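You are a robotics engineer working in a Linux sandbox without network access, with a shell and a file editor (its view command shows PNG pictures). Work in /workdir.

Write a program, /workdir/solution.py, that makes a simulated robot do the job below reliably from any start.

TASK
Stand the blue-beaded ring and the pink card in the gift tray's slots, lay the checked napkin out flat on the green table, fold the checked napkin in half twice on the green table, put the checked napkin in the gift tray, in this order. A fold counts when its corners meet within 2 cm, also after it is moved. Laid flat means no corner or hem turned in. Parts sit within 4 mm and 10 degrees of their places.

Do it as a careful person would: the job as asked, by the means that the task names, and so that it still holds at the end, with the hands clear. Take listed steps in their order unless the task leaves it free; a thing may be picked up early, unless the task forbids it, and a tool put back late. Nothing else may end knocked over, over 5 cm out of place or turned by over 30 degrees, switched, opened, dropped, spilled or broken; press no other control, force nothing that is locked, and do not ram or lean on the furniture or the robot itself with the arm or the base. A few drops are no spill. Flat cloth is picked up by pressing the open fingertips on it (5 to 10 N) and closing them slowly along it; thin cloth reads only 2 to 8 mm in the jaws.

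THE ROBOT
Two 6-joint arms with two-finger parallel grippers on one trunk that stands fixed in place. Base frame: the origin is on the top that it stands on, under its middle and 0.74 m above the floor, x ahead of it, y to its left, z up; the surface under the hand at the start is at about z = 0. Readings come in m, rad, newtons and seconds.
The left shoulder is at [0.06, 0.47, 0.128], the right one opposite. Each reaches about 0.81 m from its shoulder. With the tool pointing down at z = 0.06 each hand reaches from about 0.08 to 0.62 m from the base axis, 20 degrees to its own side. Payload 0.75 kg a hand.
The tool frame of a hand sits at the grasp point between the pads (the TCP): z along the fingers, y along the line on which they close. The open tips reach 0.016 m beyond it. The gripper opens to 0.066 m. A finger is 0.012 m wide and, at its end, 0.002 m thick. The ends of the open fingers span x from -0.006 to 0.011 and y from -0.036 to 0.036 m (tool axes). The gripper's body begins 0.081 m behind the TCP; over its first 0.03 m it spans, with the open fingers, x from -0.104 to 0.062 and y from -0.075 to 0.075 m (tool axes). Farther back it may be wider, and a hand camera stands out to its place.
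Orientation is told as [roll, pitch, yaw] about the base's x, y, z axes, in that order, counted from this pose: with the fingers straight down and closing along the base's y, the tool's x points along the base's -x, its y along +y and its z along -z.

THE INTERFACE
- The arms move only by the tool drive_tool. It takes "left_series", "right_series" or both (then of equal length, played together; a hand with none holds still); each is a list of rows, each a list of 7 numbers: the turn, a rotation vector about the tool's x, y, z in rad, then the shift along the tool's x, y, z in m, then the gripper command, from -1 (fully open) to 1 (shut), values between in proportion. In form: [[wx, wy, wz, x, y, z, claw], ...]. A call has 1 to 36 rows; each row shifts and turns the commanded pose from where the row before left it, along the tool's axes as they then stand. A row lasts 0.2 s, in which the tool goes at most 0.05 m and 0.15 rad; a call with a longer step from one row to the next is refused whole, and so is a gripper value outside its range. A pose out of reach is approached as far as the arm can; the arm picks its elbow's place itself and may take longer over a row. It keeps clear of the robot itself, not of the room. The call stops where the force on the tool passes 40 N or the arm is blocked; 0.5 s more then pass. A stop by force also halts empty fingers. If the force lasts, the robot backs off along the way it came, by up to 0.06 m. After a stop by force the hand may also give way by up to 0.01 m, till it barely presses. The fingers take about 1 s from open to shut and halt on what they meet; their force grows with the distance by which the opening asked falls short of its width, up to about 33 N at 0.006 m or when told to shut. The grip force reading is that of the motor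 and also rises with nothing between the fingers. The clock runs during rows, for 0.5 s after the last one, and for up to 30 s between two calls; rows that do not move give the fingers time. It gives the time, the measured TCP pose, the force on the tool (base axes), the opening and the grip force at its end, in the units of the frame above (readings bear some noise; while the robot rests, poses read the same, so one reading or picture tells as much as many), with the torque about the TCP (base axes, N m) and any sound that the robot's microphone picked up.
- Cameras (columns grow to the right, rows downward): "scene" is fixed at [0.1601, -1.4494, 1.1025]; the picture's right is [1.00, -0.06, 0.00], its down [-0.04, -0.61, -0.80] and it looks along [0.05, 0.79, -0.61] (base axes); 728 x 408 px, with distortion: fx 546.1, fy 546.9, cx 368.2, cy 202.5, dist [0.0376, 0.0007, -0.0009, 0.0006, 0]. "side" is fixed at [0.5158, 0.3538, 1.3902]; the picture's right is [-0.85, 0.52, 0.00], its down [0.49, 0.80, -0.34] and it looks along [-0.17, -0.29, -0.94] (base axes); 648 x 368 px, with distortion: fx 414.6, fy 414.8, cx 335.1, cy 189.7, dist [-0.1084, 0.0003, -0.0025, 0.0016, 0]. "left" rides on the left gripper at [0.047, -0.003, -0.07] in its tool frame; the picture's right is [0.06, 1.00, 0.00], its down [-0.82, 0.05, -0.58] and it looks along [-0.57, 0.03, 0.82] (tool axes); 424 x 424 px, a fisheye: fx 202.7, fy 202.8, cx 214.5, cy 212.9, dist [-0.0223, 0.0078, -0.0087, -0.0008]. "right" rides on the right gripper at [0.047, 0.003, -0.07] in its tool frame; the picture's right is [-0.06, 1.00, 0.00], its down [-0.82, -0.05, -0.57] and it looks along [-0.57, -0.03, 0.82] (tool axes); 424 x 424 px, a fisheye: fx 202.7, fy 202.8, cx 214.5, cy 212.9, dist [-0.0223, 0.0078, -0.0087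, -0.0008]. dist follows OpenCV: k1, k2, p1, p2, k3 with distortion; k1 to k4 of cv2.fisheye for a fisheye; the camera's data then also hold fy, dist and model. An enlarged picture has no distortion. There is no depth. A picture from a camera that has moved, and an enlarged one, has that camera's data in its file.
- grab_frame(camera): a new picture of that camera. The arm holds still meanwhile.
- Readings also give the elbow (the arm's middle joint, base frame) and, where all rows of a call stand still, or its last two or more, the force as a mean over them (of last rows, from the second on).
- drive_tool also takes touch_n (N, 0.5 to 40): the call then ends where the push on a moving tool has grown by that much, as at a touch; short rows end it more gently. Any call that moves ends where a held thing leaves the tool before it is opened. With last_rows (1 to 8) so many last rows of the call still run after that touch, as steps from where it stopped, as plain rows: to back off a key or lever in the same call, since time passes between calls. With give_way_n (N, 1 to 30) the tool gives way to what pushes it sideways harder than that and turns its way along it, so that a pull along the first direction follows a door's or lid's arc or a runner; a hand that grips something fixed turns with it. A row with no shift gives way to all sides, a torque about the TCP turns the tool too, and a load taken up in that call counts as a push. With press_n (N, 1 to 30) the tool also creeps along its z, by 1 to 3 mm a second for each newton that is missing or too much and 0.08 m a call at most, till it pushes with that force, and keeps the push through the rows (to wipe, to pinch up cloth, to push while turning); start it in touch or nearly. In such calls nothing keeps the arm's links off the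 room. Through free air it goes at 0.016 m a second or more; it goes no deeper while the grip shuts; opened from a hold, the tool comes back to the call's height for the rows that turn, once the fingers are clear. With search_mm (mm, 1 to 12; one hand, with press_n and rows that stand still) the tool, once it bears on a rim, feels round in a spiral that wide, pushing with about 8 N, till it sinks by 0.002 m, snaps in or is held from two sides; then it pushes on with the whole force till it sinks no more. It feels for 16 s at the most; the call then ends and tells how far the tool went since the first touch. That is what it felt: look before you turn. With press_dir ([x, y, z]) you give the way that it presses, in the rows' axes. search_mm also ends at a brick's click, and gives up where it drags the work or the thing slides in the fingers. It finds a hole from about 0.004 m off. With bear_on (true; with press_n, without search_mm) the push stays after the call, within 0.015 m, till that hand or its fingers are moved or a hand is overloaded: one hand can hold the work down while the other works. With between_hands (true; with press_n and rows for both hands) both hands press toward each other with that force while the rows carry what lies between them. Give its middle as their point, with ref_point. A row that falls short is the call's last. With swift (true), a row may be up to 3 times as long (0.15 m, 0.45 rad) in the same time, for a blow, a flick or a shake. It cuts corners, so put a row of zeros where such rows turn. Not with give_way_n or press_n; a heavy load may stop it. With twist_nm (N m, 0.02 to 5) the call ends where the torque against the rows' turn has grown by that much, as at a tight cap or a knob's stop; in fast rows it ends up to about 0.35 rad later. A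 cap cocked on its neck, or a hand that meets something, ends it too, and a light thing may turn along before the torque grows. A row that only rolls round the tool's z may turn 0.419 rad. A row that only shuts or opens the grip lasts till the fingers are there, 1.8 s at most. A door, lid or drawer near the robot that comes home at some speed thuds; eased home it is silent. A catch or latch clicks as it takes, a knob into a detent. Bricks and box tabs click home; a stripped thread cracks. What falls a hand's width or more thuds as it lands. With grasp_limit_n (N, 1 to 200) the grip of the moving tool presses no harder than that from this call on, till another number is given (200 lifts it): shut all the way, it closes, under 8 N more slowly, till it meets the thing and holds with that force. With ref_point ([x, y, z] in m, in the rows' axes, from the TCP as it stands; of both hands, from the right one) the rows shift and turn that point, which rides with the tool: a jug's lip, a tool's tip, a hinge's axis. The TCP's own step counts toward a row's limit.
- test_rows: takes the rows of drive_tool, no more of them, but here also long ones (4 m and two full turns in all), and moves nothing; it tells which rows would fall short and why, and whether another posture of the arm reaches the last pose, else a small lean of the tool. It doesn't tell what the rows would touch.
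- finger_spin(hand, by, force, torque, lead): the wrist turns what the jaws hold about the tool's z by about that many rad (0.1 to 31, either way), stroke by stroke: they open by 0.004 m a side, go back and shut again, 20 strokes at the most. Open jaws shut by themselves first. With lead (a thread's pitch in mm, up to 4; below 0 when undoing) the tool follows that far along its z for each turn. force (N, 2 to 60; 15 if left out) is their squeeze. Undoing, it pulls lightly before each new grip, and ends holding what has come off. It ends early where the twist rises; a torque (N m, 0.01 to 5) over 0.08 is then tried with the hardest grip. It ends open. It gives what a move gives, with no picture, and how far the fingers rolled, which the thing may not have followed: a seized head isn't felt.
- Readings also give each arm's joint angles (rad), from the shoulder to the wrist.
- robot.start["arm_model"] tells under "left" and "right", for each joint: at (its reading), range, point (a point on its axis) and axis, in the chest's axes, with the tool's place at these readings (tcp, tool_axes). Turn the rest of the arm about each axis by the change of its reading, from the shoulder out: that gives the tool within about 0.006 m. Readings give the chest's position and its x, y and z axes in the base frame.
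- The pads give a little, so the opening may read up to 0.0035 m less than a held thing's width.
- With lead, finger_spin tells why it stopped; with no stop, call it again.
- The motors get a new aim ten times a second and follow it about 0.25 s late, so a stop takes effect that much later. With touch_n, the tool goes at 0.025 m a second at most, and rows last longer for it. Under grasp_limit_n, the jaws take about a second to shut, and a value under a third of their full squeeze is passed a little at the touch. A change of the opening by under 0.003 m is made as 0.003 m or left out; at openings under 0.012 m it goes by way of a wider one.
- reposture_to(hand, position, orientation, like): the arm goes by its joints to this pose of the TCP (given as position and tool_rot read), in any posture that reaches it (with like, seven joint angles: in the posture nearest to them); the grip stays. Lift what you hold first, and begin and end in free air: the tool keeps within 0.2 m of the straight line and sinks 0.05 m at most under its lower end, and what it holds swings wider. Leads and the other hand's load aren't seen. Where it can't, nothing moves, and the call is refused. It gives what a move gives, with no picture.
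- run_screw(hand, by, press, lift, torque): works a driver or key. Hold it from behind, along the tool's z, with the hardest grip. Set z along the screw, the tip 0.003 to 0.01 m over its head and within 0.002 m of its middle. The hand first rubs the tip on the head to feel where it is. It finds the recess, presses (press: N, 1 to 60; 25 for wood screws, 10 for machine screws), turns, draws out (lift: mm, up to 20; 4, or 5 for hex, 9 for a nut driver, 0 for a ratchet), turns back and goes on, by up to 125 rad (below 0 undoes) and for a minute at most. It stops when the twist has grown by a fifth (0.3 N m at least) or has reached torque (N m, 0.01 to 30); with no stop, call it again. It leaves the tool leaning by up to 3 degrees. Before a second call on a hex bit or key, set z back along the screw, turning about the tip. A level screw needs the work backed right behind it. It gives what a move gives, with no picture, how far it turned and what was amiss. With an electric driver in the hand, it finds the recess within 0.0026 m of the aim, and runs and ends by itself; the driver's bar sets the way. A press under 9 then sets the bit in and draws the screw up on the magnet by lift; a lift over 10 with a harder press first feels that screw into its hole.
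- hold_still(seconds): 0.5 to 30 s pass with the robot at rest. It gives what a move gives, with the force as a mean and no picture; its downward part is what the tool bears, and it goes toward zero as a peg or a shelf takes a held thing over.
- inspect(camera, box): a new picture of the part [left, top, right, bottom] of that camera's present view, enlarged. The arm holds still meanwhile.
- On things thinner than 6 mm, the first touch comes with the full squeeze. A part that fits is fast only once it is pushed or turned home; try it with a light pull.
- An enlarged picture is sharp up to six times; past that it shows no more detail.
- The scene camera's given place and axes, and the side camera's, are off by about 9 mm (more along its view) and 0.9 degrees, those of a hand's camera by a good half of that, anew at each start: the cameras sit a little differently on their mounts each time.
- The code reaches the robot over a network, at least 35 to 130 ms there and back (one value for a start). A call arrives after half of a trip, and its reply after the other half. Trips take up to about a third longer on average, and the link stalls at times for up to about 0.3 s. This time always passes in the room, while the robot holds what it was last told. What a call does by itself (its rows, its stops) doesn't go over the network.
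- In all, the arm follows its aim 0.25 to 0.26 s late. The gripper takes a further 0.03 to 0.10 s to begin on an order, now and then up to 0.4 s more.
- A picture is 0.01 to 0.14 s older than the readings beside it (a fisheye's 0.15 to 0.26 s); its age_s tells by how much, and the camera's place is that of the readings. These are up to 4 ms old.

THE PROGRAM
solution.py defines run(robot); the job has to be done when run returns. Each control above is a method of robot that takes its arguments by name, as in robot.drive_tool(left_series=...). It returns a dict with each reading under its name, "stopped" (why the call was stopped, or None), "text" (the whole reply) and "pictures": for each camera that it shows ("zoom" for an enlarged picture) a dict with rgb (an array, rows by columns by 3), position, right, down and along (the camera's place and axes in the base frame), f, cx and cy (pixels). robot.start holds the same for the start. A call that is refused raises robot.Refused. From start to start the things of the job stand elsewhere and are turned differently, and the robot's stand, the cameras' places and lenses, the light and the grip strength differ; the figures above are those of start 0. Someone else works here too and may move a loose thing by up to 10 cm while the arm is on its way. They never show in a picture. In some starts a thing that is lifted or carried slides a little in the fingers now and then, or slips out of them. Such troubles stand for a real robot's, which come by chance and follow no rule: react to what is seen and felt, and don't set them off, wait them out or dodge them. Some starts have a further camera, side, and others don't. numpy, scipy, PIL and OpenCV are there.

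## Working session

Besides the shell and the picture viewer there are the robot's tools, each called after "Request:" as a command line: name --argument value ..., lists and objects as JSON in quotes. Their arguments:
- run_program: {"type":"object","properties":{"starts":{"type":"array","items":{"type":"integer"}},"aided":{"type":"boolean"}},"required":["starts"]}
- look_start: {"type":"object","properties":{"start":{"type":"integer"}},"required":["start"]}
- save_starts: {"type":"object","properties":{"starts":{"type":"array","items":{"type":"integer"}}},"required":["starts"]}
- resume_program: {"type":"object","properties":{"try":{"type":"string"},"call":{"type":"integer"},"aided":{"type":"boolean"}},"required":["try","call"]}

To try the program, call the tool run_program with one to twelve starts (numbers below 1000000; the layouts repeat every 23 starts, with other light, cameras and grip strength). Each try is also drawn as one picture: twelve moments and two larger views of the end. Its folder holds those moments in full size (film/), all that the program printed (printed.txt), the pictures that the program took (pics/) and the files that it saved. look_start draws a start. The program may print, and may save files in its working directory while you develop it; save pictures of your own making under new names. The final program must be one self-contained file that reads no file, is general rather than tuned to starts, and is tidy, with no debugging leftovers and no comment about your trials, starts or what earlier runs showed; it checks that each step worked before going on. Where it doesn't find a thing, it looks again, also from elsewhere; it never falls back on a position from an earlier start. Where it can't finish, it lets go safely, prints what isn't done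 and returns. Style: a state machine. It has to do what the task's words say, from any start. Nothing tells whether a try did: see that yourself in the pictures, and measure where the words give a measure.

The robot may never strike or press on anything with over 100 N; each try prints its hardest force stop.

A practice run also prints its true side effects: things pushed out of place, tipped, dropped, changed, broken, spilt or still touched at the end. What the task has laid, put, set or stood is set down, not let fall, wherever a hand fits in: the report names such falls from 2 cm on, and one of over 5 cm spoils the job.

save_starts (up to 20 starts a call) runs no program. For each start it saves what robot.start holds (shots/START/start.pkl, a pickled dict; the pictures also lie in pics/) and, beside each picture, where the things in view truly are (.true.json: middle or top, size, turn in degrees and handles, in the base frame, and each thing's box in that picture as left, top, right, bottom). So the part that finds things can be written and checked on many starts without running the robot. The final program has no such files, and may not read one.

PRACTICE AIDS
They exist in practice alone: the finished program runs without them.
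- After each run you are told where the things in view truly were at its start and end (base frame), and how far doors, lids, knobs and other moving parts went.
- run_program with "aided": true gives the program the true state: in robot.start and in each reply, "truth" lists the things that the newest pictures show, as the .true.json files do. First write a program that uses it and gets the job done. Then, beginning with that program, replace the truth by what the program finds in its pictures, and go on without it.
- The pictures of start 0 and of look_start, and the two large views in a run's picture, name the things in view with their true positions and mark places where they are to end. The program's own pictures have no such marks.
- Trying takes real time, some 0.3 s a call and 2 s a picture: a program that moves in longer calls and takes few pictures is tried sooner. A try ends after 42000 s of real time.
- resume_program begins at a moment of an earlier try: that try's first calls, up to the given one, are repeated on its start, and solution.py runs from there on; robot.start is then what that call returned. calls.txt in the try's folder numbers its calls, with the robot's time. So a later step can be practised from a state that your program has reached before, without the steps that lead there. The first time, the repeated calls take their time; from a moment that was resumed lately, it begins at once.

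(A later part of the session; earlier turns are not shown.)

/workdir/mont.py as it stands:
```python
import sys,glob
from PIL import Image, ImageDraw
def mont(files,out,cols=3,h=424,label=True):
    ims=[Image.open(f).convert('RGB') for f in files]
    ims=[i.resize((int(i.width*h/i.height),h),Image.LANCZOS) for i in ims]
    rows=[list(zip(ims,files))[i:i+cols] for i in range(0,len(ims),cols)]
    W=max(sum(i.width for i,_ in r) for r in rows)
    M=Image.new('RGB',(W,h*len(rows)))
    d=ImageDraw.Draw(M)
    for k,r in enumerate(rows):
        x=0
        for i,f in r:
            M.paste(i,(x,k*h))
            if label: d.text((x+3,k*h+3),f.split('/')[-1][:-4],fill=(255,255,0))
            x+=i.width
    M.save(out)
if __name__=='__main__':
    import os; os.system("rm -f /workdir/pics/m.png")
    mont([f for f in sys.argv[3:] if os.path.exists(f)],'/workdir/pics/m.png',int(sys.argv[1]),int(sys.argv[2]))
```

```bash
cd /workdir; python dev/sum.py 090 | cut -c1-1800; grep -h "^END" runs/090_*/out.txt
```

```text
## 70 {} [ring: the ring is not where it was] | 165:21% T | 181:35% H1.42 255>297 | 200:59% H1.88L [flatten: a pinch came up empty] | 219:56% H1.33L 167>201 | 239:84% H2.55L 230>254 | 262:99% d4 s342-346 t9 c7 F(0,0) FOLD1 317>319 | 281:50% d3 s172-349 t17 c6 pairs 4 14 F(1,1) slide | 293:50% d3 s169-353 t16 c4 pairs 5 12 F(None,1) H2.60L | 312:49% d6 s167-345 t22 c11 pairs 4 6 F(None,1) H2.47L 232>255 | 335:44% H1.90L | 350:43% H1.39L 157>212 | 372:38% d8 s161-319 t35 c19 pairs 35 41 H2.17L 187>218 | 391:89% d13 s293-349 t31 c36 H2.73L 231>251 | 414:99% d3 s338-347 t11 c14 H2.05L 233>256 | 437:98% d3 s343-346 t9 c15 H2.38L FLIP | 455:95% d5 s314-349 t15 c18 H1.98L FLIP 223>255 | 474:83% H1.94L 182>276 | 499:96% d12 s330-348 t20 c25 H2.22L 234>254 | 521:100%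 d3 s342-349 t15 c7 F(0,0) FOLD1 320>322 | 541:50% d3 s174-350 t18 c7 pairs 5 20 F(1,None) slide | 553:50% d3 s168-349 t18 c6 pairs 2 20 F(1,None) FOLD2 | 579:32% [Not done: lay the napkin out flat; fold the napkin twice; put the napk]
## 71 {} [card: the card did not go home in its slot] | 164:22% T | 181:43% H0.82 204>223 | 199:56% H2.41L 207>237 | 227:94% d16 s332-347 t29 c23 H2.01L 210>239 | 252:94% d3 s309-349 t17 c20 H2.55L 231>259 | 277:95% d11 s322-354 t18 c16 H2.41L 235>264 | 300:94% d5 s324-346 t23 c23 H2.18 306>320 | 319:88% d10 s307-346 t31 c8 H2.17L 209>239 | 344:96% d14 s331-351 t16 c16 H2.24L 233>257 | 366:95% d2 s325-348 t24 c23 H2.14L 218>250 | 392:98% d3 s339-351 t18 c17 H2.27L 238>270 | 416:98% d3 s336-345 t9 c8 F(None,0) H2.35L FLIP 229>258 | 435:82% H2.67L 235>263 | 460:99% d3 s344-350 t7 c7 F(0,0) FOLD1 321>323 | 479:51% d2 s173-352 t15 c8 pairs 11 31 F(1,None) slide | 490:51% d3 s168-352 t16 c8 pairs 11 30 F(1,None) FOLD2 [second_fold: stopped in row 4 (right hand): the force on the tool pass] | 515:48% d9 s160-350 t27 c9 pairs 11 32 H2.51L 235>260 | 538:97% d5 s337-350 t18 c22 [Not done: lay the napkin out flat; fold the napkin twice; put the napk]
## 72 {} | 135:20% T | 151:53% H1.58L [flatten: a pinch came up empty] | 166:52% H0.97 138>143 | 183:65% H2.38L 215>238 | 208:89% d30 s305-368 t36 c21 H2.21L 235>253 | 232:97% d21 s323-355 t25 c15 H2.68L 237>255 | 256:98% d3 s343-347 t5 c13 H2.06L 234>253 | 279:100% d3 s342-350 t6 c13 H2.13L FLIP 238>254 | 298:88% d7 s302-350 t34 c23 H1.86 317>327 | 316:93% d11 s317-346 t15 c7 H2.59L 237>254 | 341:100% d3 s341-347 t12 c10 F(None,0) H2.46L 233>256 | 365:98% d8 s339-348 t16 c17 H2.54L 236>254 | 390:99% d2 s344-349 t10 c6 F(0,0) FOLD1 320>322 | 409:52% d2 s175-349 t15 c6 pairs 6 11 F(1,1) slide | 421:51% d2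 s170-351 t14 c6 pairs 5 11 F(1,1) FOLD2 | 448:27% d3 s176-180 t22 c7 worst 28 F(2,None) slide | 459:26% d2 s175-179 t22 c5 worst 28 F(2,None) STOW | 488:26% d5 s161-177 t31 c15 worst 21 F(2,None) [All done.]
## 73 {} | 158:22% T | 174:34% H0.96 197>241 | 195:50% H1.41L 143>184 | 214:83% H2.43L 190>242 | 236:91% d12 s302-348 t29 c26 H2.15L 219>253 | 259:99% d4 s342-347 t11 c6 F(0,0) FOLD1 318>320 | 278:51% d2 s175-348 t12 c5 pairs 2 5 F(1,1) slide | 289:51% d3 s173-352 t11 c6 pairs 1 6 F(1,1) FOLD2 | 315:26% d2 s172-182 t18 c15 worst 11 F(2,2) slide | 326:26% d2 s169-179 t17 c12 worst 11 F(2,2) STOW | 355:26% d3 s164-177 t25 c8 worst 13 F(2,2) T | 371:32% d37 s99-357 t47 c48 pairs 4 39 H0.85 191>261 | 392:74% H1.72L 188>219 | 412:92% d14 s300-348 t28 c22 H2.30L 224>253 | 437:100% d3 s343-348 t10 c9 F(None,0) H2.43L [flatten: a pinch came up empty] | 456:96% d5 s322-353 t13 c11 H2.05L 222>251 | 480:86% d6 s296-347 t27 c21 H1.86L 230>276 | 505:85% H2.05L 205>238 | 532:86% d3 s297-346 t18 c20 [Not done: lay the napkin out flat; fold the napkin twice; put the napk]
## 74 {} | 135:21% T [flatten: a pinch came up empty] | 146:25% T | 162:41% H0.61 196>215 | 181:42% T | 198:44% H0.87 184>231 | 219:56% H1.48L 170>183 | 236:75% H1.69L 222>239 | 258:77% H1.95L 220>253 | 283:92% d12 s316-352 t27 c27 H2.15L 236>253 | 306:99% d4 s336-348 t12 c14 H1.97L 222>252 | 332:100% d3 s341-349 t10 c15 H2.02L FLIP 236>253 | 351:83% H2.01L 228>257 | 375:98% d5 s338-345 t12 c6 F(0,0) FOLD1 315>317 | 394:50% d3 s175-351 t16 c11 pairs 7 11 F(1,1) slide | 406:50% d3 s168-348 t15 c10 pairs 6 11 F(1,1) FOLD2 | 433:26% d2 s161-175 t41 c7 worst 32 F(2,None) slide | 444:26% d2 s172-179 t42 c7 worst 30 F(2,None) STOW | 474:26% d5 s162-177 t27 c7 worst 31 F(2,None) [All done.]
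## 75 {} | 132:19% T | 149:31% T | 165:34% H0.80 163>207 | 186:62% H1.79 218>237 | 203:73% H2.42L 232>257 | 225:95% d18 s322-353 t27 c18 H2.43L 233>260 | 251:99% d3 s341-347 t11 c14 H1.98L 215>239 | 273:98% d3 s342-350 t12 c23 F(None,0) H2.39L FLIP 232>257 | 291:88% d4 s295-350 t26 c31 H2.31L 222>270 | 316:99% d3 s339-348 t11 c21 H2.56L 237>277 | 339:100% d6 s340-350 t18 c27 H2.39L FLIP 240>257 | 357:82% H2.11L 233>259 | 381:98% d3 s343-347 t12 c7 F(0,0) FOLD1 319>321 | 400:52% d2 s175-350 t14 c10 pairs 7 28 F(1,None) slide | 411:51% d3 s171-349 t13 c10 pairs 5 28 F(1,None) FOLD2 | 437:26% d8 s172-176 t27 c10 worst 43 H1.17 [flatten: a pinch came up empty] | 452:27% d5 s168-205 t20 c36 pairs 6 48 H1.19 138>326 | 485:24% d14 s121-357 t41 c60 pairs 38 41 H1.16 185>203 | 506:21% [Not done: lay the napkin out flat; fold the napkin twice; put the napk]
## 76 {} | 155:21% T | 172:46% H0.94 [flatten: stopped in row 5 (right hand): the held thing left the tool] | 188:43% H1.19 182>196 | 205:71% H2.27L 177>201 | 224:82% H2.41L 230>253 | 248:94% d13 s309-354 t27 c17 H2.60L 225>253 | 274:93% d30 s296-357 t33 c13 H2.40L 237>253 | 295:99% d4 s343-344 t9 c14 H2.55L 237>254 | 318:95% d7 s310-355 t21 c12 H2.49L 230>254 | 341:99% d4 s342-345 t11 c11 H2.23L FLIP 224>240 | 359:84% H1.86L 198>287 | 388:99% d9 s340-348 t11 c8 F(None,0) H2.54L 238>254 | 409:97% d16 s309-356 t26 c19 H2.59L 229>255 | 434:99% d3 s340-348 t13 c12 H2.40L 236>253 | 456:98% d4 s331-348 t19 c25 H2.44L FLIP 233>256 | 475:83% H2.14L 233>253 | 497:100% d3 s343-348 t8 c13 H2.65L 236>254 | 522:100% d2 s341-347 t7 c15 [Not done: lay the napkin out flat; fold the napkin twice; put the napk]
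## 77 {} | 139:23% T | 155:39% H1.51 [flatten: a pinch came up empty] | 174:40% H1.05 | 189:40% H1.06 | 207:41% H0.64 | 222:39% H1.26L | 241:38% H0.67 | 259:38% H0.86 | 274:39% T | 290:42% H1.54 | 309:42% H1.30 215>257 | 329:53% H2.01L 202>234 | 355:91% d30 s297-354 t32 c16 H2.35L 225>249 | 380:93% d16 s295-347 t20 c5 H2.50L | 398:89% d14 s274-343 t19 c7 H2.20L 236>269 | 423:84% H2.42L 235>249 | 446:92% d10 s295-346 t18 c14 H2.50L 202>245 | 477:92% d7 s287-354 t18 c16 H2.21L 229>259 | 503:88% d10 s296-346 t23 c13 H1.97 294>313 | 522:88% d10 s301-339 t28 c14 [Not done: lay the napkin out flat; fold the napkin twice; put the napk]
## 78 {} [card: stopped in row 22 (left hand): the held thing left the tool] | 139:23% T | 155:39% H0.80 226>259 | 174:56% H2.31 309>328 | 192:87% d6 s304-342 t32 c7 H2.46L 227>245 | 215:98% d2 s339-346 t7 c5 F(0,0) FOLD1 315>317 | 234:49% d2 s173-344 t16 c6 pairs 7 7 F(1,1) slide | 246:50% d7 s163-348 t16 c7 pairs 5 7 F(None,1) H2.67L 238>267 | 268:49% H2.11L [flatten: a pinch came up empty] | 286:49% H1.49L 208>249 | 310:45% d14 s155-361 t33 c34 pairs 32 48 H1.52L 187>374 | 339:36% H1.50L 202>226 | 363:90% d12 s304-346 t24 c23 H2.37L 233>248 | 385:97% d6 s332-339 t9 c13 H2.16L 221>249 | 410:98% d4 s334-342 t12 c15 H2.09L FLIP 238>248 | 428:82% H1.88L | 447:77% H1.36 284>304 | 466:81% H1.99L 225>243 | 490:80% H1.83L 208>239 | 513:98% d3 s338-344 t12 c7 F(0,0) FOLD1 312>314 | 532:51% d2 s174-342 t15 c6 pairs 3 29 F(1,None) slide | 544:51% d2 s164-350 t14 c7 pairs 3 26 F(1,None) FOLD2 [second_fold: the clasp missed the edge] | 567:50% d3 s165-345 t13 c6 pairs 2 26 F(1,None) FOLD2 [second_fold: no free way for the arms] | 586:50% d8 s161-340 t25 c10 pairs 2 25 [Not done: lay the napkin out flat; fold the napkin twice; put the napk]
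## 79 {} [ring: the ring is not where it was] | 151:21% T | 168:36% H0.87L 252>266 | 190:55% H0.97 200>214 | 208:86% d17 s310-337 t35 c39 H2.24L 220>249 | 232:96% d12 s310-353 t27 c28 H2.37L 237>250 | 253:99% d19 s319-349 t23 c20 H1.81L 211>231 | 281:100% d3 s342-345 t12 c24 H2.02L 224>250 | 304:98% d3 s336-343 t10 c18 H2.19L FLIP 228>248 | 323:83% H1.83L 216>234 | 345:98% d4 s337-350 t17 c16 H2.17L 231>250 | 368:91% d29 s296-350 t32 c15 H2.37L 225>250 | 394:98% d6 s335-345 t16 c16 H1.83L FLIP 219>251 | 413:85% H1.74L 219>233 | 436:99% d7 s341-345 t14 c10 F(None,0) H2.49L 225>251 | 461:98% d3 s337-345 t13 c11 F(None,0) H2.43L 236>249 | 482:100% d3 s340-348 t13 c11 F(None,0) H2.31L FLIP 238>251 | 501:82% H1.96L 222>250 | 524:99% d5 s336-344 t9 c15 [Not done: lay the napkin out flat; fold the napkin twice; put the napk]
## 80 {} | 146:21% T [flatten: stopped in row 7 (left hand): the held thing left the tool] | 158:22% T | 174:34% H1.31 205>248 | 194:70% H2.02L 229>259 | 222:90% d14 s294-350 t20 c3 H2.36L 242>248 | 241:96% d12 s338-343 t16 c39 H2.10L 217>233 | 262:88% d26 s304-348 t20 c30 H2.28L 191>220 | 281:86% d8 s284-344 t26 c30 H1.81L 195>222 | 306:78% H1.50L 209>237 | 333:89% d8 s313-347 t18 c13 H1.91L 228>254 | 357:97% d3 s337-347 t19 c9 H2.22L 224>252 | 381:98% d3 s341-345 t15 c5 F(0,0) FOLD1 316>318 | 400:52% d2 s173-346 t18 c10 pairs 5 15 F(1,1) slide | 411:51% d4 s165-350 t18 c8 pairs 2 17 F(1,1) FOLD2 [second_fold: no free way for the arms] | 430:49% d6 s163-345 t27 c9 pairs 2 16 F(None,1) H2.43L 210>236 | 455:48% H2.12L 214>234 | 479:98% d3 s336-348 t19 c9 F(None,0) H2.25L FLIP 225>256 | 499:84% H2.23L 238>253 | 522:98% d4 s336-349 t15 c10 F(None,0) H2.53L 225>253 | 548:100% d4 s343-347 t9 c6 F(0,0) FOLD1 319>321 | 567:51% d2 s175-346 t15 c7 pairs 3 7 F(1,1) slide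 | 578:50% d3 s168-350 t14 c7 pairs 2 6 F(1,1) FOLD2 | 597:50% d5 s167-345 t27 c7 pairs 1 7 F(1,1) FOLD2 | 615:49% d7 s167-348 t26 c15 pairs 1 7 F(None,1) [Not done: lay the napkin out flat; fold the napkin twice; put the napk]
## 81 {} [stand_back: no way through [[0.21, 0.42, 0.02]]] [stand_back: no way through [[0.22, 0.41, 0.01]]] [stand_back: no way through [[0.21, 0.42, 0.02]]] [RIGID FAILED 2] | 237:23% T | 254:47% H0.82 224>339 | 280:56% H2.25 314>339 | 299:86% d5 s303-334 t30 c9 H2.49L 222>252 | 328:97% d5 s325-344 t31 c5 H2.39L 236>252 | 350:95% d9 s324-344 t29 c16 H2.50L 230>249 | 376:96% d4 s325-345 t29 c4 H2.47L 237>252 | 399:95% d6 s328-339 t30 c16 H2.43L 233>249 | 422:92% d22 s315-349 t31 c19 H1.93L 224>235 | 445:93% d5 s319-338 t29 c16 H2.26L 224>251 | 472:92% d5 s314-343 t29 c8 H2.02L 234>251 | 496:94% d7 s320-341 t28 c10 [while letting go: the stand is nowhere to be seen] [Not done: lay the napkin out flat; fold the napkin twice; put the napk]
END 999 calls 580 ring [ 453 -271   51] y-90 t0 card [ 452 -392   43] y90 t0 stand [280 431  13] y-94 t0 block [210 275  15] y-90 t0 open 0.32 top 31
END 930 calls 539 ring [ 453 -268   51] y-90 t0 card [ 453 -389   43] y90 t0 stand [300 452  13] y-67 t0 block [210 275  15] y-90 t0 open 0.97 top 18
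END 877 calls 489 ring [ 453 -269   51] y91 t0 card [ 455 -389   43] y-90 t4 stand [212 436  13] y-80 t0 block [210 275  15] y-90 t0 open 0.26 top 31 worst 21 [ 391 -229   12] [ 395 -247   12] [ 386 -230   10] [ 381 -232    6]
END 968 calls 555 ring [ 454 -320   51] y-90 t0 card [ 453 -441   43] y90 t2 stand [259 366  13] y-101 t0 block [211 227  15] y-90 t0 open 0.86 top 18
END 847 calls 475 ring [ 451 -271   51] y-90 t0 card [ 451 -392   43] y90 t0 stand [174 267  13] y-88 t0 block [ 47 214  15] y-52 t0 open 0.26 top 27 worst 31 [ 402 -263   18] [ 400 -236    9] [ 387 -239    6] [ 394 -237    6]
END 928 calls 507 ring [ 453 -270   51] y-91 t0 card [ 453 -391   43] y90 t0 stand [237 431  13] y-67 t0 block [210 275  15] y-90 t0 open 0.21 top 44
END 959 calls 544 ring [ 453 -269   51] y90 t0 card [ 453 -390   43] y90 t0 stand [229 407  13] y-85 t0 block [205 237  15] y-109 t0 open 1.00 top 7
END 915 calls 523 ring [ 453 -269   51] y90 t0 card [ 452 -390   43] y90 t4 stand [235 400  13] y-93 t0 block [210 275  15] y-90 t0 open 0.88 top 28
END 991 calls 587 ring [ 451 -269   51] y-90 t0 card [ 452 -389   43] y-90 t0 stand [262 432  13] y-64 t0 block [210 275  15] y-90 t0 open 0.50 top 25 pairs 2 25 [ 241 -193    1] [ 252 -170    1] [ 560 -111    5] [ 562 -111    5]
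END 946 calls 525 ring [ 453 -269   51] y-90 t0 card [ 452 -390   43] y90 t0 stand [227 391  13] y-91 t0 block [210 275  15] y-90 t0 open 0.99 top 9
END 1045 calls 616 ring [ 451 -270   51] y-90 t0 card [ 450 -391   43] y90 t0 stand [166 297  13] y-79 t0 block [ 77 227  15] y-97 t0 open 0.49 top 26 pairs 1 7 [ 230 -189    3] [ 232 -182    2] [ 559 -112    1] [ 560 -113    1]
END 1005 calls 531 ring [ 455 -269   51] y-90 t0 card [ 454 -390   43] y-90 t0 stand [262 -11  13] y0 t0 block [255 229  15] y-101 t0 open 0.94 top 28
```

```bash
cd /workdir; sed -n '/^2[0-9][0-9] .*== flatten/,$p' runs/090_start76/out.txt | grep -v "== " | cut -c1-200 | sed -n 20,110p; ls runs/090_start76/v | tr '\n' ' '
```

```text
 263 laid open 0.86 top 32 1:[ 167 -163    1] 2:[ 510 -138    1] 3:[503 138   1] 0:[203 175   1]
 269 cloth opened [492 141   5] 0.0458 [ 494 -146    3] 0.0456 | [202 176   1] [ 167 -163    1] [ 494 -176    0] [501 175   2]
 274 NAP area 0.1112 dev 30 sides [357 347 331 296] folds (None, None) | open 0.93 top 33 cuts [13  4  5  4]
      1:[ 174 -162    1] 2:[ 518 -172    1] 3:[520 172   1] 0:[206 177   1]
 274 hem 2.40L [ 207 -149] [ 489 -155]
 280 pinch [[2.0, 1.3, 0.4], [1.0, -0.7, -0.6]] [0.0019, 0.0019] [0.0019, 0.0019]
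 283 span 0.237 -> 0.253 [0.0019, 0.0019]
     hang 2:[ 403 -131  323] 3:[ 429 -157   70] 0:[417 183  70] 1:[401 136 329]
 286 laid open 0.91 top 31 2:[ 196 -141    1] 3:[ 533 -149    1] 0:[512 197   1] 1:[214 124   1]
 290 cloth opened [203 149   5] 0.0458 [ 207 -146    5] 0.0461 | [512 196   1] [206 154   1] [ 195 -177    1] [ 533 -149    1]
 295 NAP area 0.1180 dev 4 sides [343 344 343 343] folds (None, None) | open 0.99 top 9 cuts [14  1  4  6]
      2:[ 177 -175    1] 3:[ 518 -163    1] 0:[511 181   1] 1:[189 151   1]
 295 hem 2.55L [ 510 -130] [502 152]
 302 pinch [[0.3, -0.1, -0.6], [0.8, 0.7, -0.5]] [0.0019, 0.0022] [0.0019, 0.0022]
 305 span 0.237 -> 0.254 [0.0019, 0.0022]
     hang 2:[ 261 -163   93] 3:[ 294 -115  377] 0:[300 127 384] 1:[273 150 108]
 309 laid open 0.92 top 23 2:[ 166 -178    1] 3:[ 498 -108    1] 0:[506 139   1] 1:[168 169   1]
 313 cloth opened [494 146   5] 0.0456 [ 494 -144    4] 0.0468 | [506 178   1] [168 169   1] [ 167 -177    1] [ 497 -106    0]
 318 NAP area 0.1148 dev 7 sides [355 346 310 347] folds (None, None) | open 0.95 top 21 cuts [ 6 12  1  5]
      2:[ 181 -177    1] 3:[ 513 -110    1] 0:[526 169   1] 1:[185 168   1]
 318 hem 2.49L [ 192 -147] [190 129]
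 324 pinch [[0.0, -0.5, 0.1], [-1.0, 1.5, -0.7]] [0.0017, 0.0019] [0.0017, 0.0019]
 328 span 0.230 -> 0.254 [0.0017, 0.0019]
     hang 2:[ 401 -126  323] 3:[ 410 -129   58] 0:[428 167  54] 1:[408 136 330]
 331 laid open 0.93 top 20 2:[ 197 -136    0] 3:[ 535 -167    1] 0:[536 176   1] 1:[215 123   1]
 336 cloth opened [204 147   4] 0.0461 [ 206 -145    4] 0.0463 | [538 175   1] [221 157   1] [ 197 -172    0] [ 535 -167    1]
 341 NAP area 0.1182 dev 4 sides [345 343 345 342] folds (None, None) | open 0.99 top 11 cuts [ 6  4  6 11]
      2:[ 177 -169    1] 3:[ 519 -175    1] 0:[532 163   1] 1:[204 155   1]
 341 hem 2.23L [ 512 -135] [519 134]
 341 FLIP
 348 pinch [[0.8, -0.3, 0.5], [0.6, -0.1, -1.6]] [0.0019, 0.0019] [0.0019, 0.0019]
 351 span 0.224 -> 0.240 [0.0019, 0.0019]
     hang 2:[ 392 -174   52] 3:[ 405 -109  321] 0:[422 122 330] 1:[399 136  52]
 354 laid open 0.82 top 32 3:[ 205 -102    1] 2:[ 462 -195    1] 1:[474 136  13] 0:[216 123   3]
 359 NAP area 0.1012 dev 4 sides [285 343 316 336] folds (None, None) | open 0.84 top 28 cuts [20  7 10  9]
      3:[ 202 -106    1] 2:[ 463 -195    1] 1:[474 136  13] 0:[208 152   6]
 359 hem 1.86L [448 131] [204 145]
 366 pinch [[-0.4, 1.1, -1.8], [-1.1, 0.8, 2.1]] [0.0017, 0.0019] [0.0017, 0.0019]
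 374 span 0.198 -> 0.287 [0.0014, 0.0019]
     hang 1:[ 289 -157  380] 2:[ 294 -206  122] 0:[294 150 415] 3:[234 118 104]
 378 laid open 0.92 top 34 2:[ 192 -204   20] 1:[ 482 -160    9] 0:[500 143  26] 3:[163 132   7]
 383 cloth opened [490 166   5] 0.0468 [ 497 -163    3] 0.0458 | [506 155  12] [ 507 -182    1] [ 192 -204   20] [163 132   7]
 388 NAP area 0.1184 dev 9 sides [348 342 340 345] folds (None, 0) | open 0.99 top 11 cuts [4 6 8 4]
      2:[ 196 -203    1] 1:[ 524 -176    9] 0:[522 154   2] 3:[178 139   6]
 388 hem 2.54L [492 143] [208 127]
 394 pinch [[-0.4, 0.9, -0.8], [-0.3, 1.5, 1.0]] [0.0019, 0.0019] [0.0019, 0.0019]
 397 span 0.238 -> 0.254 [0.0017, 0.0019]
     hang 3:[ 410 -121  322] 2:[ 417 -171   65] 1:[438 137  57] 0:[395 133 330]
 400 laid open 0.92 top 27 3:[ 218 -126    1] 2:[ 521 -180    1] 1:[526 155  10] 0:[190 141   1]
 404 cloth opened [203 147   4] 0.0461 [ 209 -141    4] 0.0466 | [194 179   0] [527 155  10] [ 520 -177    1] [ 219 -123    0]
 409 NAP area 0.1135 dev 16 sides [341 356 347 309] folds (None, None) | open 0.97 top 26 cuts [ 5 19  8  4]
      3:[ 199 -125    1] 2:[ 511 -167    1] 1:[509 165  11] 0:[172 172   1]
 409 hem 2.59L [ 500 -137] [502 138]
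 415 pinch [[-0.4, -0.2, -0.4], [1.3, 0.5, -0.7]] [0.0019, 0.0019] [0.0019, 0.0019]
 419 span 0.229 -> 0.255 [0.0019, 0.0019]
     hang 3:[ 261 -154  104] 2:[ 299 -122  377] 1:[296 139 388] 0:[256 156  96]
 423 laid open 0.94 top 25 3:[ 178 -165   13] 2:[ 510 -136    1] 1:[502 140   7] 0:[162 163   1]
 429 cloth opened [492 146   5] 0.0458 [ 496 -144    4] 0.0454 | [161 163   1] [499 177   3] [ 511 -172    1] [ 178 -165   13]
 434 NAP area 0.1186 dev 3 sides [340 343 348 345] folds (None, None) | open 0.99 top 13 cuts [ 4 12  3  4]
      3:[ 194 -170   13] 2:[ 530 -173    1] 1:[514 167  13] 0:[174 155   1]
 434 hem 2.40L [487 157] [204 147]
 441 pinch [[1.6, 2.9, -0.6], [-0.0, 2.2, 0.9]] [0.0017, 0.0019] [0.0017, 0.0019]
 444 span 0.236 -> 0.253 [0.0017, 0.0019]
     hang 0:[ 412 -121  324] 3:[ 438 -160   59] 2:[443 172  49] 1:[406 156 344]
 447 laid open 0.93 top 24 0:[ 217 -118    0] 3:[ 518 -161   12] 2:[533 177   1] 1:[211 155   7]
 451 cloth opened [206 148   4] 0.0463 [ 207 -141    4] 0.0461 | [ 218 -116    1] [214 173   4] [532 177   1] [ 518 -161   12]
 456 NAP area 0.1164 dev 4 sides [331 344 348 347] folds (None, None) | open 0.98 top 19 cuts [ 8 25 14  5]
      0:[ 203 -120    1] 3:[ 510 -154   12] 2:[516 183   1] 1:[182 171   9]
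 456 hem 2.44L [488 168] [209 159]
 456 FLIP
 462 pinch [[-2.2, -0.8, -0.4], [-1.5, 2.0, 1.0]] [0.0019, 0.0019] [0.0019, 0.0019]
 466 span 0.233 -> 0.256 [0.0022, 0.0019]
     hang 1:[ 289 -134  373] 0:[ 301 -169  124] 3:[317 149 119] 2:[269 131 382]
 470 laid open 0.81 top 36 0:[ 246 -179    5] 1:[ 488 -139    5] 2:[478 129   7] 3:[238 157   1]
 475 NAP area 0.0997 dev 3 sides [344 293 338 295] folds (None, None) | open 0.83 top 33 cuts [ 6  7 18 19]
      0:[ 246 -179    5] 1:[ 483 -143    8] 2:[476 115   3] 3:[238 157   1]
 475 hem 2.14L [ 256 -151] [248 128]
 482 pinch [[-0.1, -0.2, -0.9], [1.4, 1.2, -1.0]] [0.0019, 0.0019] [0.0019, 0.0019]
 485 span 0.233 -> 0.253 [0.0019, 0.0019]
     hang 0:[ 396 -131  323] 1:[ 433 -163   65] 2:[446 165  59] 3:[405 108 337]
 488 laid open 0.92 top 20 0:[ 190 -138    1] 1:[ 528 -172    1] 2:[534 173   1] 3:[211 120   1]
 492 cloth opened [207 145   5] 0.0456 [ 206 -146    5] 0.0456 | [ 192 -171    1] [ 528 -171    1] [536 172   1] [212 162   0]
 497 NAP area 0.1195 dev 3 sides [348 343 344 346] folds (None, None) | open 1.00 top 8 cuts [ 6  6  3 13]
      0:[ 171 -168    1] 1:[ 514 -166    1] 2:[520 175   1] 3:[192 161   1]
 497 hem 2.65L [ 506 -136] [507 146]
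 504 pinch [[0.2, -0.4, -0.7], [1.4, 0.7, -0.7]] [0.0019, 0.0019] [0.0019, 0.0019]
 507 span 0.236 -> 0.254 [0.0019, 0.0019]
     hang 0:[ 263 -143   74] 1:[ 287 -121  374] 2:[304 123 382] 3:[263 156 115]
 511 laid open 0.94 top 24 0:[ 158 -168    1] 1:[ 481 -123    1] 2:[506 141   1] 3:[182 161   1]
 517 cloth opened [492 146   5] 0.0458 [ 493 -146    4] 0.0461 | [ 159 -167    1] [ 483 -158    0] [503 175   1] [182 159   1]
 522 NAP area 0.1188 dev 2 sides [341 347 347 344] folds (None, None) | open 1.00 top 7 cuts [15  5 15  6]
028_fit.pkl 028_ring_left.png 030_fit.pkl 030_ring_left.png 033_fit.pkl 033_ring_left.png 035_fit.pkl 035_ring_left.png 040_fit.pkl 040_ring_left.png 044_fit.pkl 044_ring_right.png 046_fit.pkl 046_ring_right.png 049_fit.pkl 049_ring_right.png 051_fit.pkl 051_ring_right.png 052_fit.pkl 052_slot_right.png 064_fit.pkl 064_ring_right.png 066_fit.pkl 066_ring_right.png 068_fit.pkl 068_fullstand_left.png 070_fit.pkl 070_fullstand_left.png 073_fit.pkl 073_fullstand_left.png 075_fit.pkl 075_fullstand_left.png 082_card_right.png 082_fit.pkl 084_card_right.png 084_fit.pkl 087_card_right.png 087_fit.pkl 089_fit.pkl 089_slot_right.png 110_card_right.png 110_fit.pkl 112_fit.pkl 112_stand_left.png 114_fit.pkl 114_stand_left.png 117_fit.pkl 117_stand_left.png 119_fit.pkl 119_stand_left.png 125_fit.pkl 125_stand_left.png 132_block_left.png 132_fit.pkl 134_block_left.png 134_fit.pkl 136_block_left.png 136_fit.pkl 139_block_left.png 139_fit.pkl 141_block_left.png 141_fit.pkl 152_block_left.png 152_fit.pkl 155_top.pkl 155_top.png 172_top.pkl 172_top.png 188_top.pkl 188_top.png 198_taut_scene.png 200_laid_scene.png 205_top.pkl 205_top.png 216_taut_scene.png 219_laid_scene.png 224_top.pkl 224_top.png 236_taut_scene.png 238_laid_scene.png 243_opened_scene.png 248_top.pkl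 248_top.png 260_taut_scene.png 263_laid_scene.png 269_opened_scene.png 274_top.pkl 274_top.png 284_taut_scene.png 286_laid_scene.png 290_opened_scene.png 295_top.pkl 295_top.png 306_taut_scene.png 309_laid_scene.png 313_opened_scene.png 318_top.pkl 318_top.png 329_taut_scene.png 331_laid_scene.png 336_opened_scene.png 341_top.pkl 341_top.png 352_taut_scene.png 354_laid_scene.png 359_top.pkl 359_top.png 375_taut_scene.png 378_laid_scene.png 383_opened_scene.png 388_top.pkl 388_top.png 398_taut_scene.png 400_laid_scene.png 404_opened_scene.png 409_top.pkl 409_top.png 420_taut_scene.png 423_laid_scene.png 429_opened_scene.png 434_top.pkl 434_top.png 445_taut_scene.png 447_laid_scene.png 451_opened_scene.png 456_top.pkl 456_top.png 467_taut_scene.png 470_laid_scene.png 475_top.pkl 475_top.png 486_taut_scene.png 488_laid_scene.png 492_opened_scene.png 497_top.pkl 497_top.png 508_taut_scene.png 511_laid_scene.png 517_opened_scene.png 522_top.pkl 522_top.png 529_block_left.png 529_fit.pkl 531_block_left.png 531_fit.pkl 533_block_left.png 533_fit.pkl 536_block_left.png 536_fit.pkl 538_block_left.png 538_fit.pkl 543_block_left.png 543_fit.pkl 
```

```bash
cd /workdir; R=runs/090_start76/v; python mont.py 4 480 $R/286_laid_scene.png $R/290_opened_scene.png $R/295_top.png $R/309_laid_scene.png $R/313_opened_scene.png $R/318_top.png $R/331_laid_scene.png $R/336_opened_scene.png $R/341_top.png $R/511_laid_scene.png $R/517_opened_scene.png $R/522_top.png
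```

```text
(no output)
```

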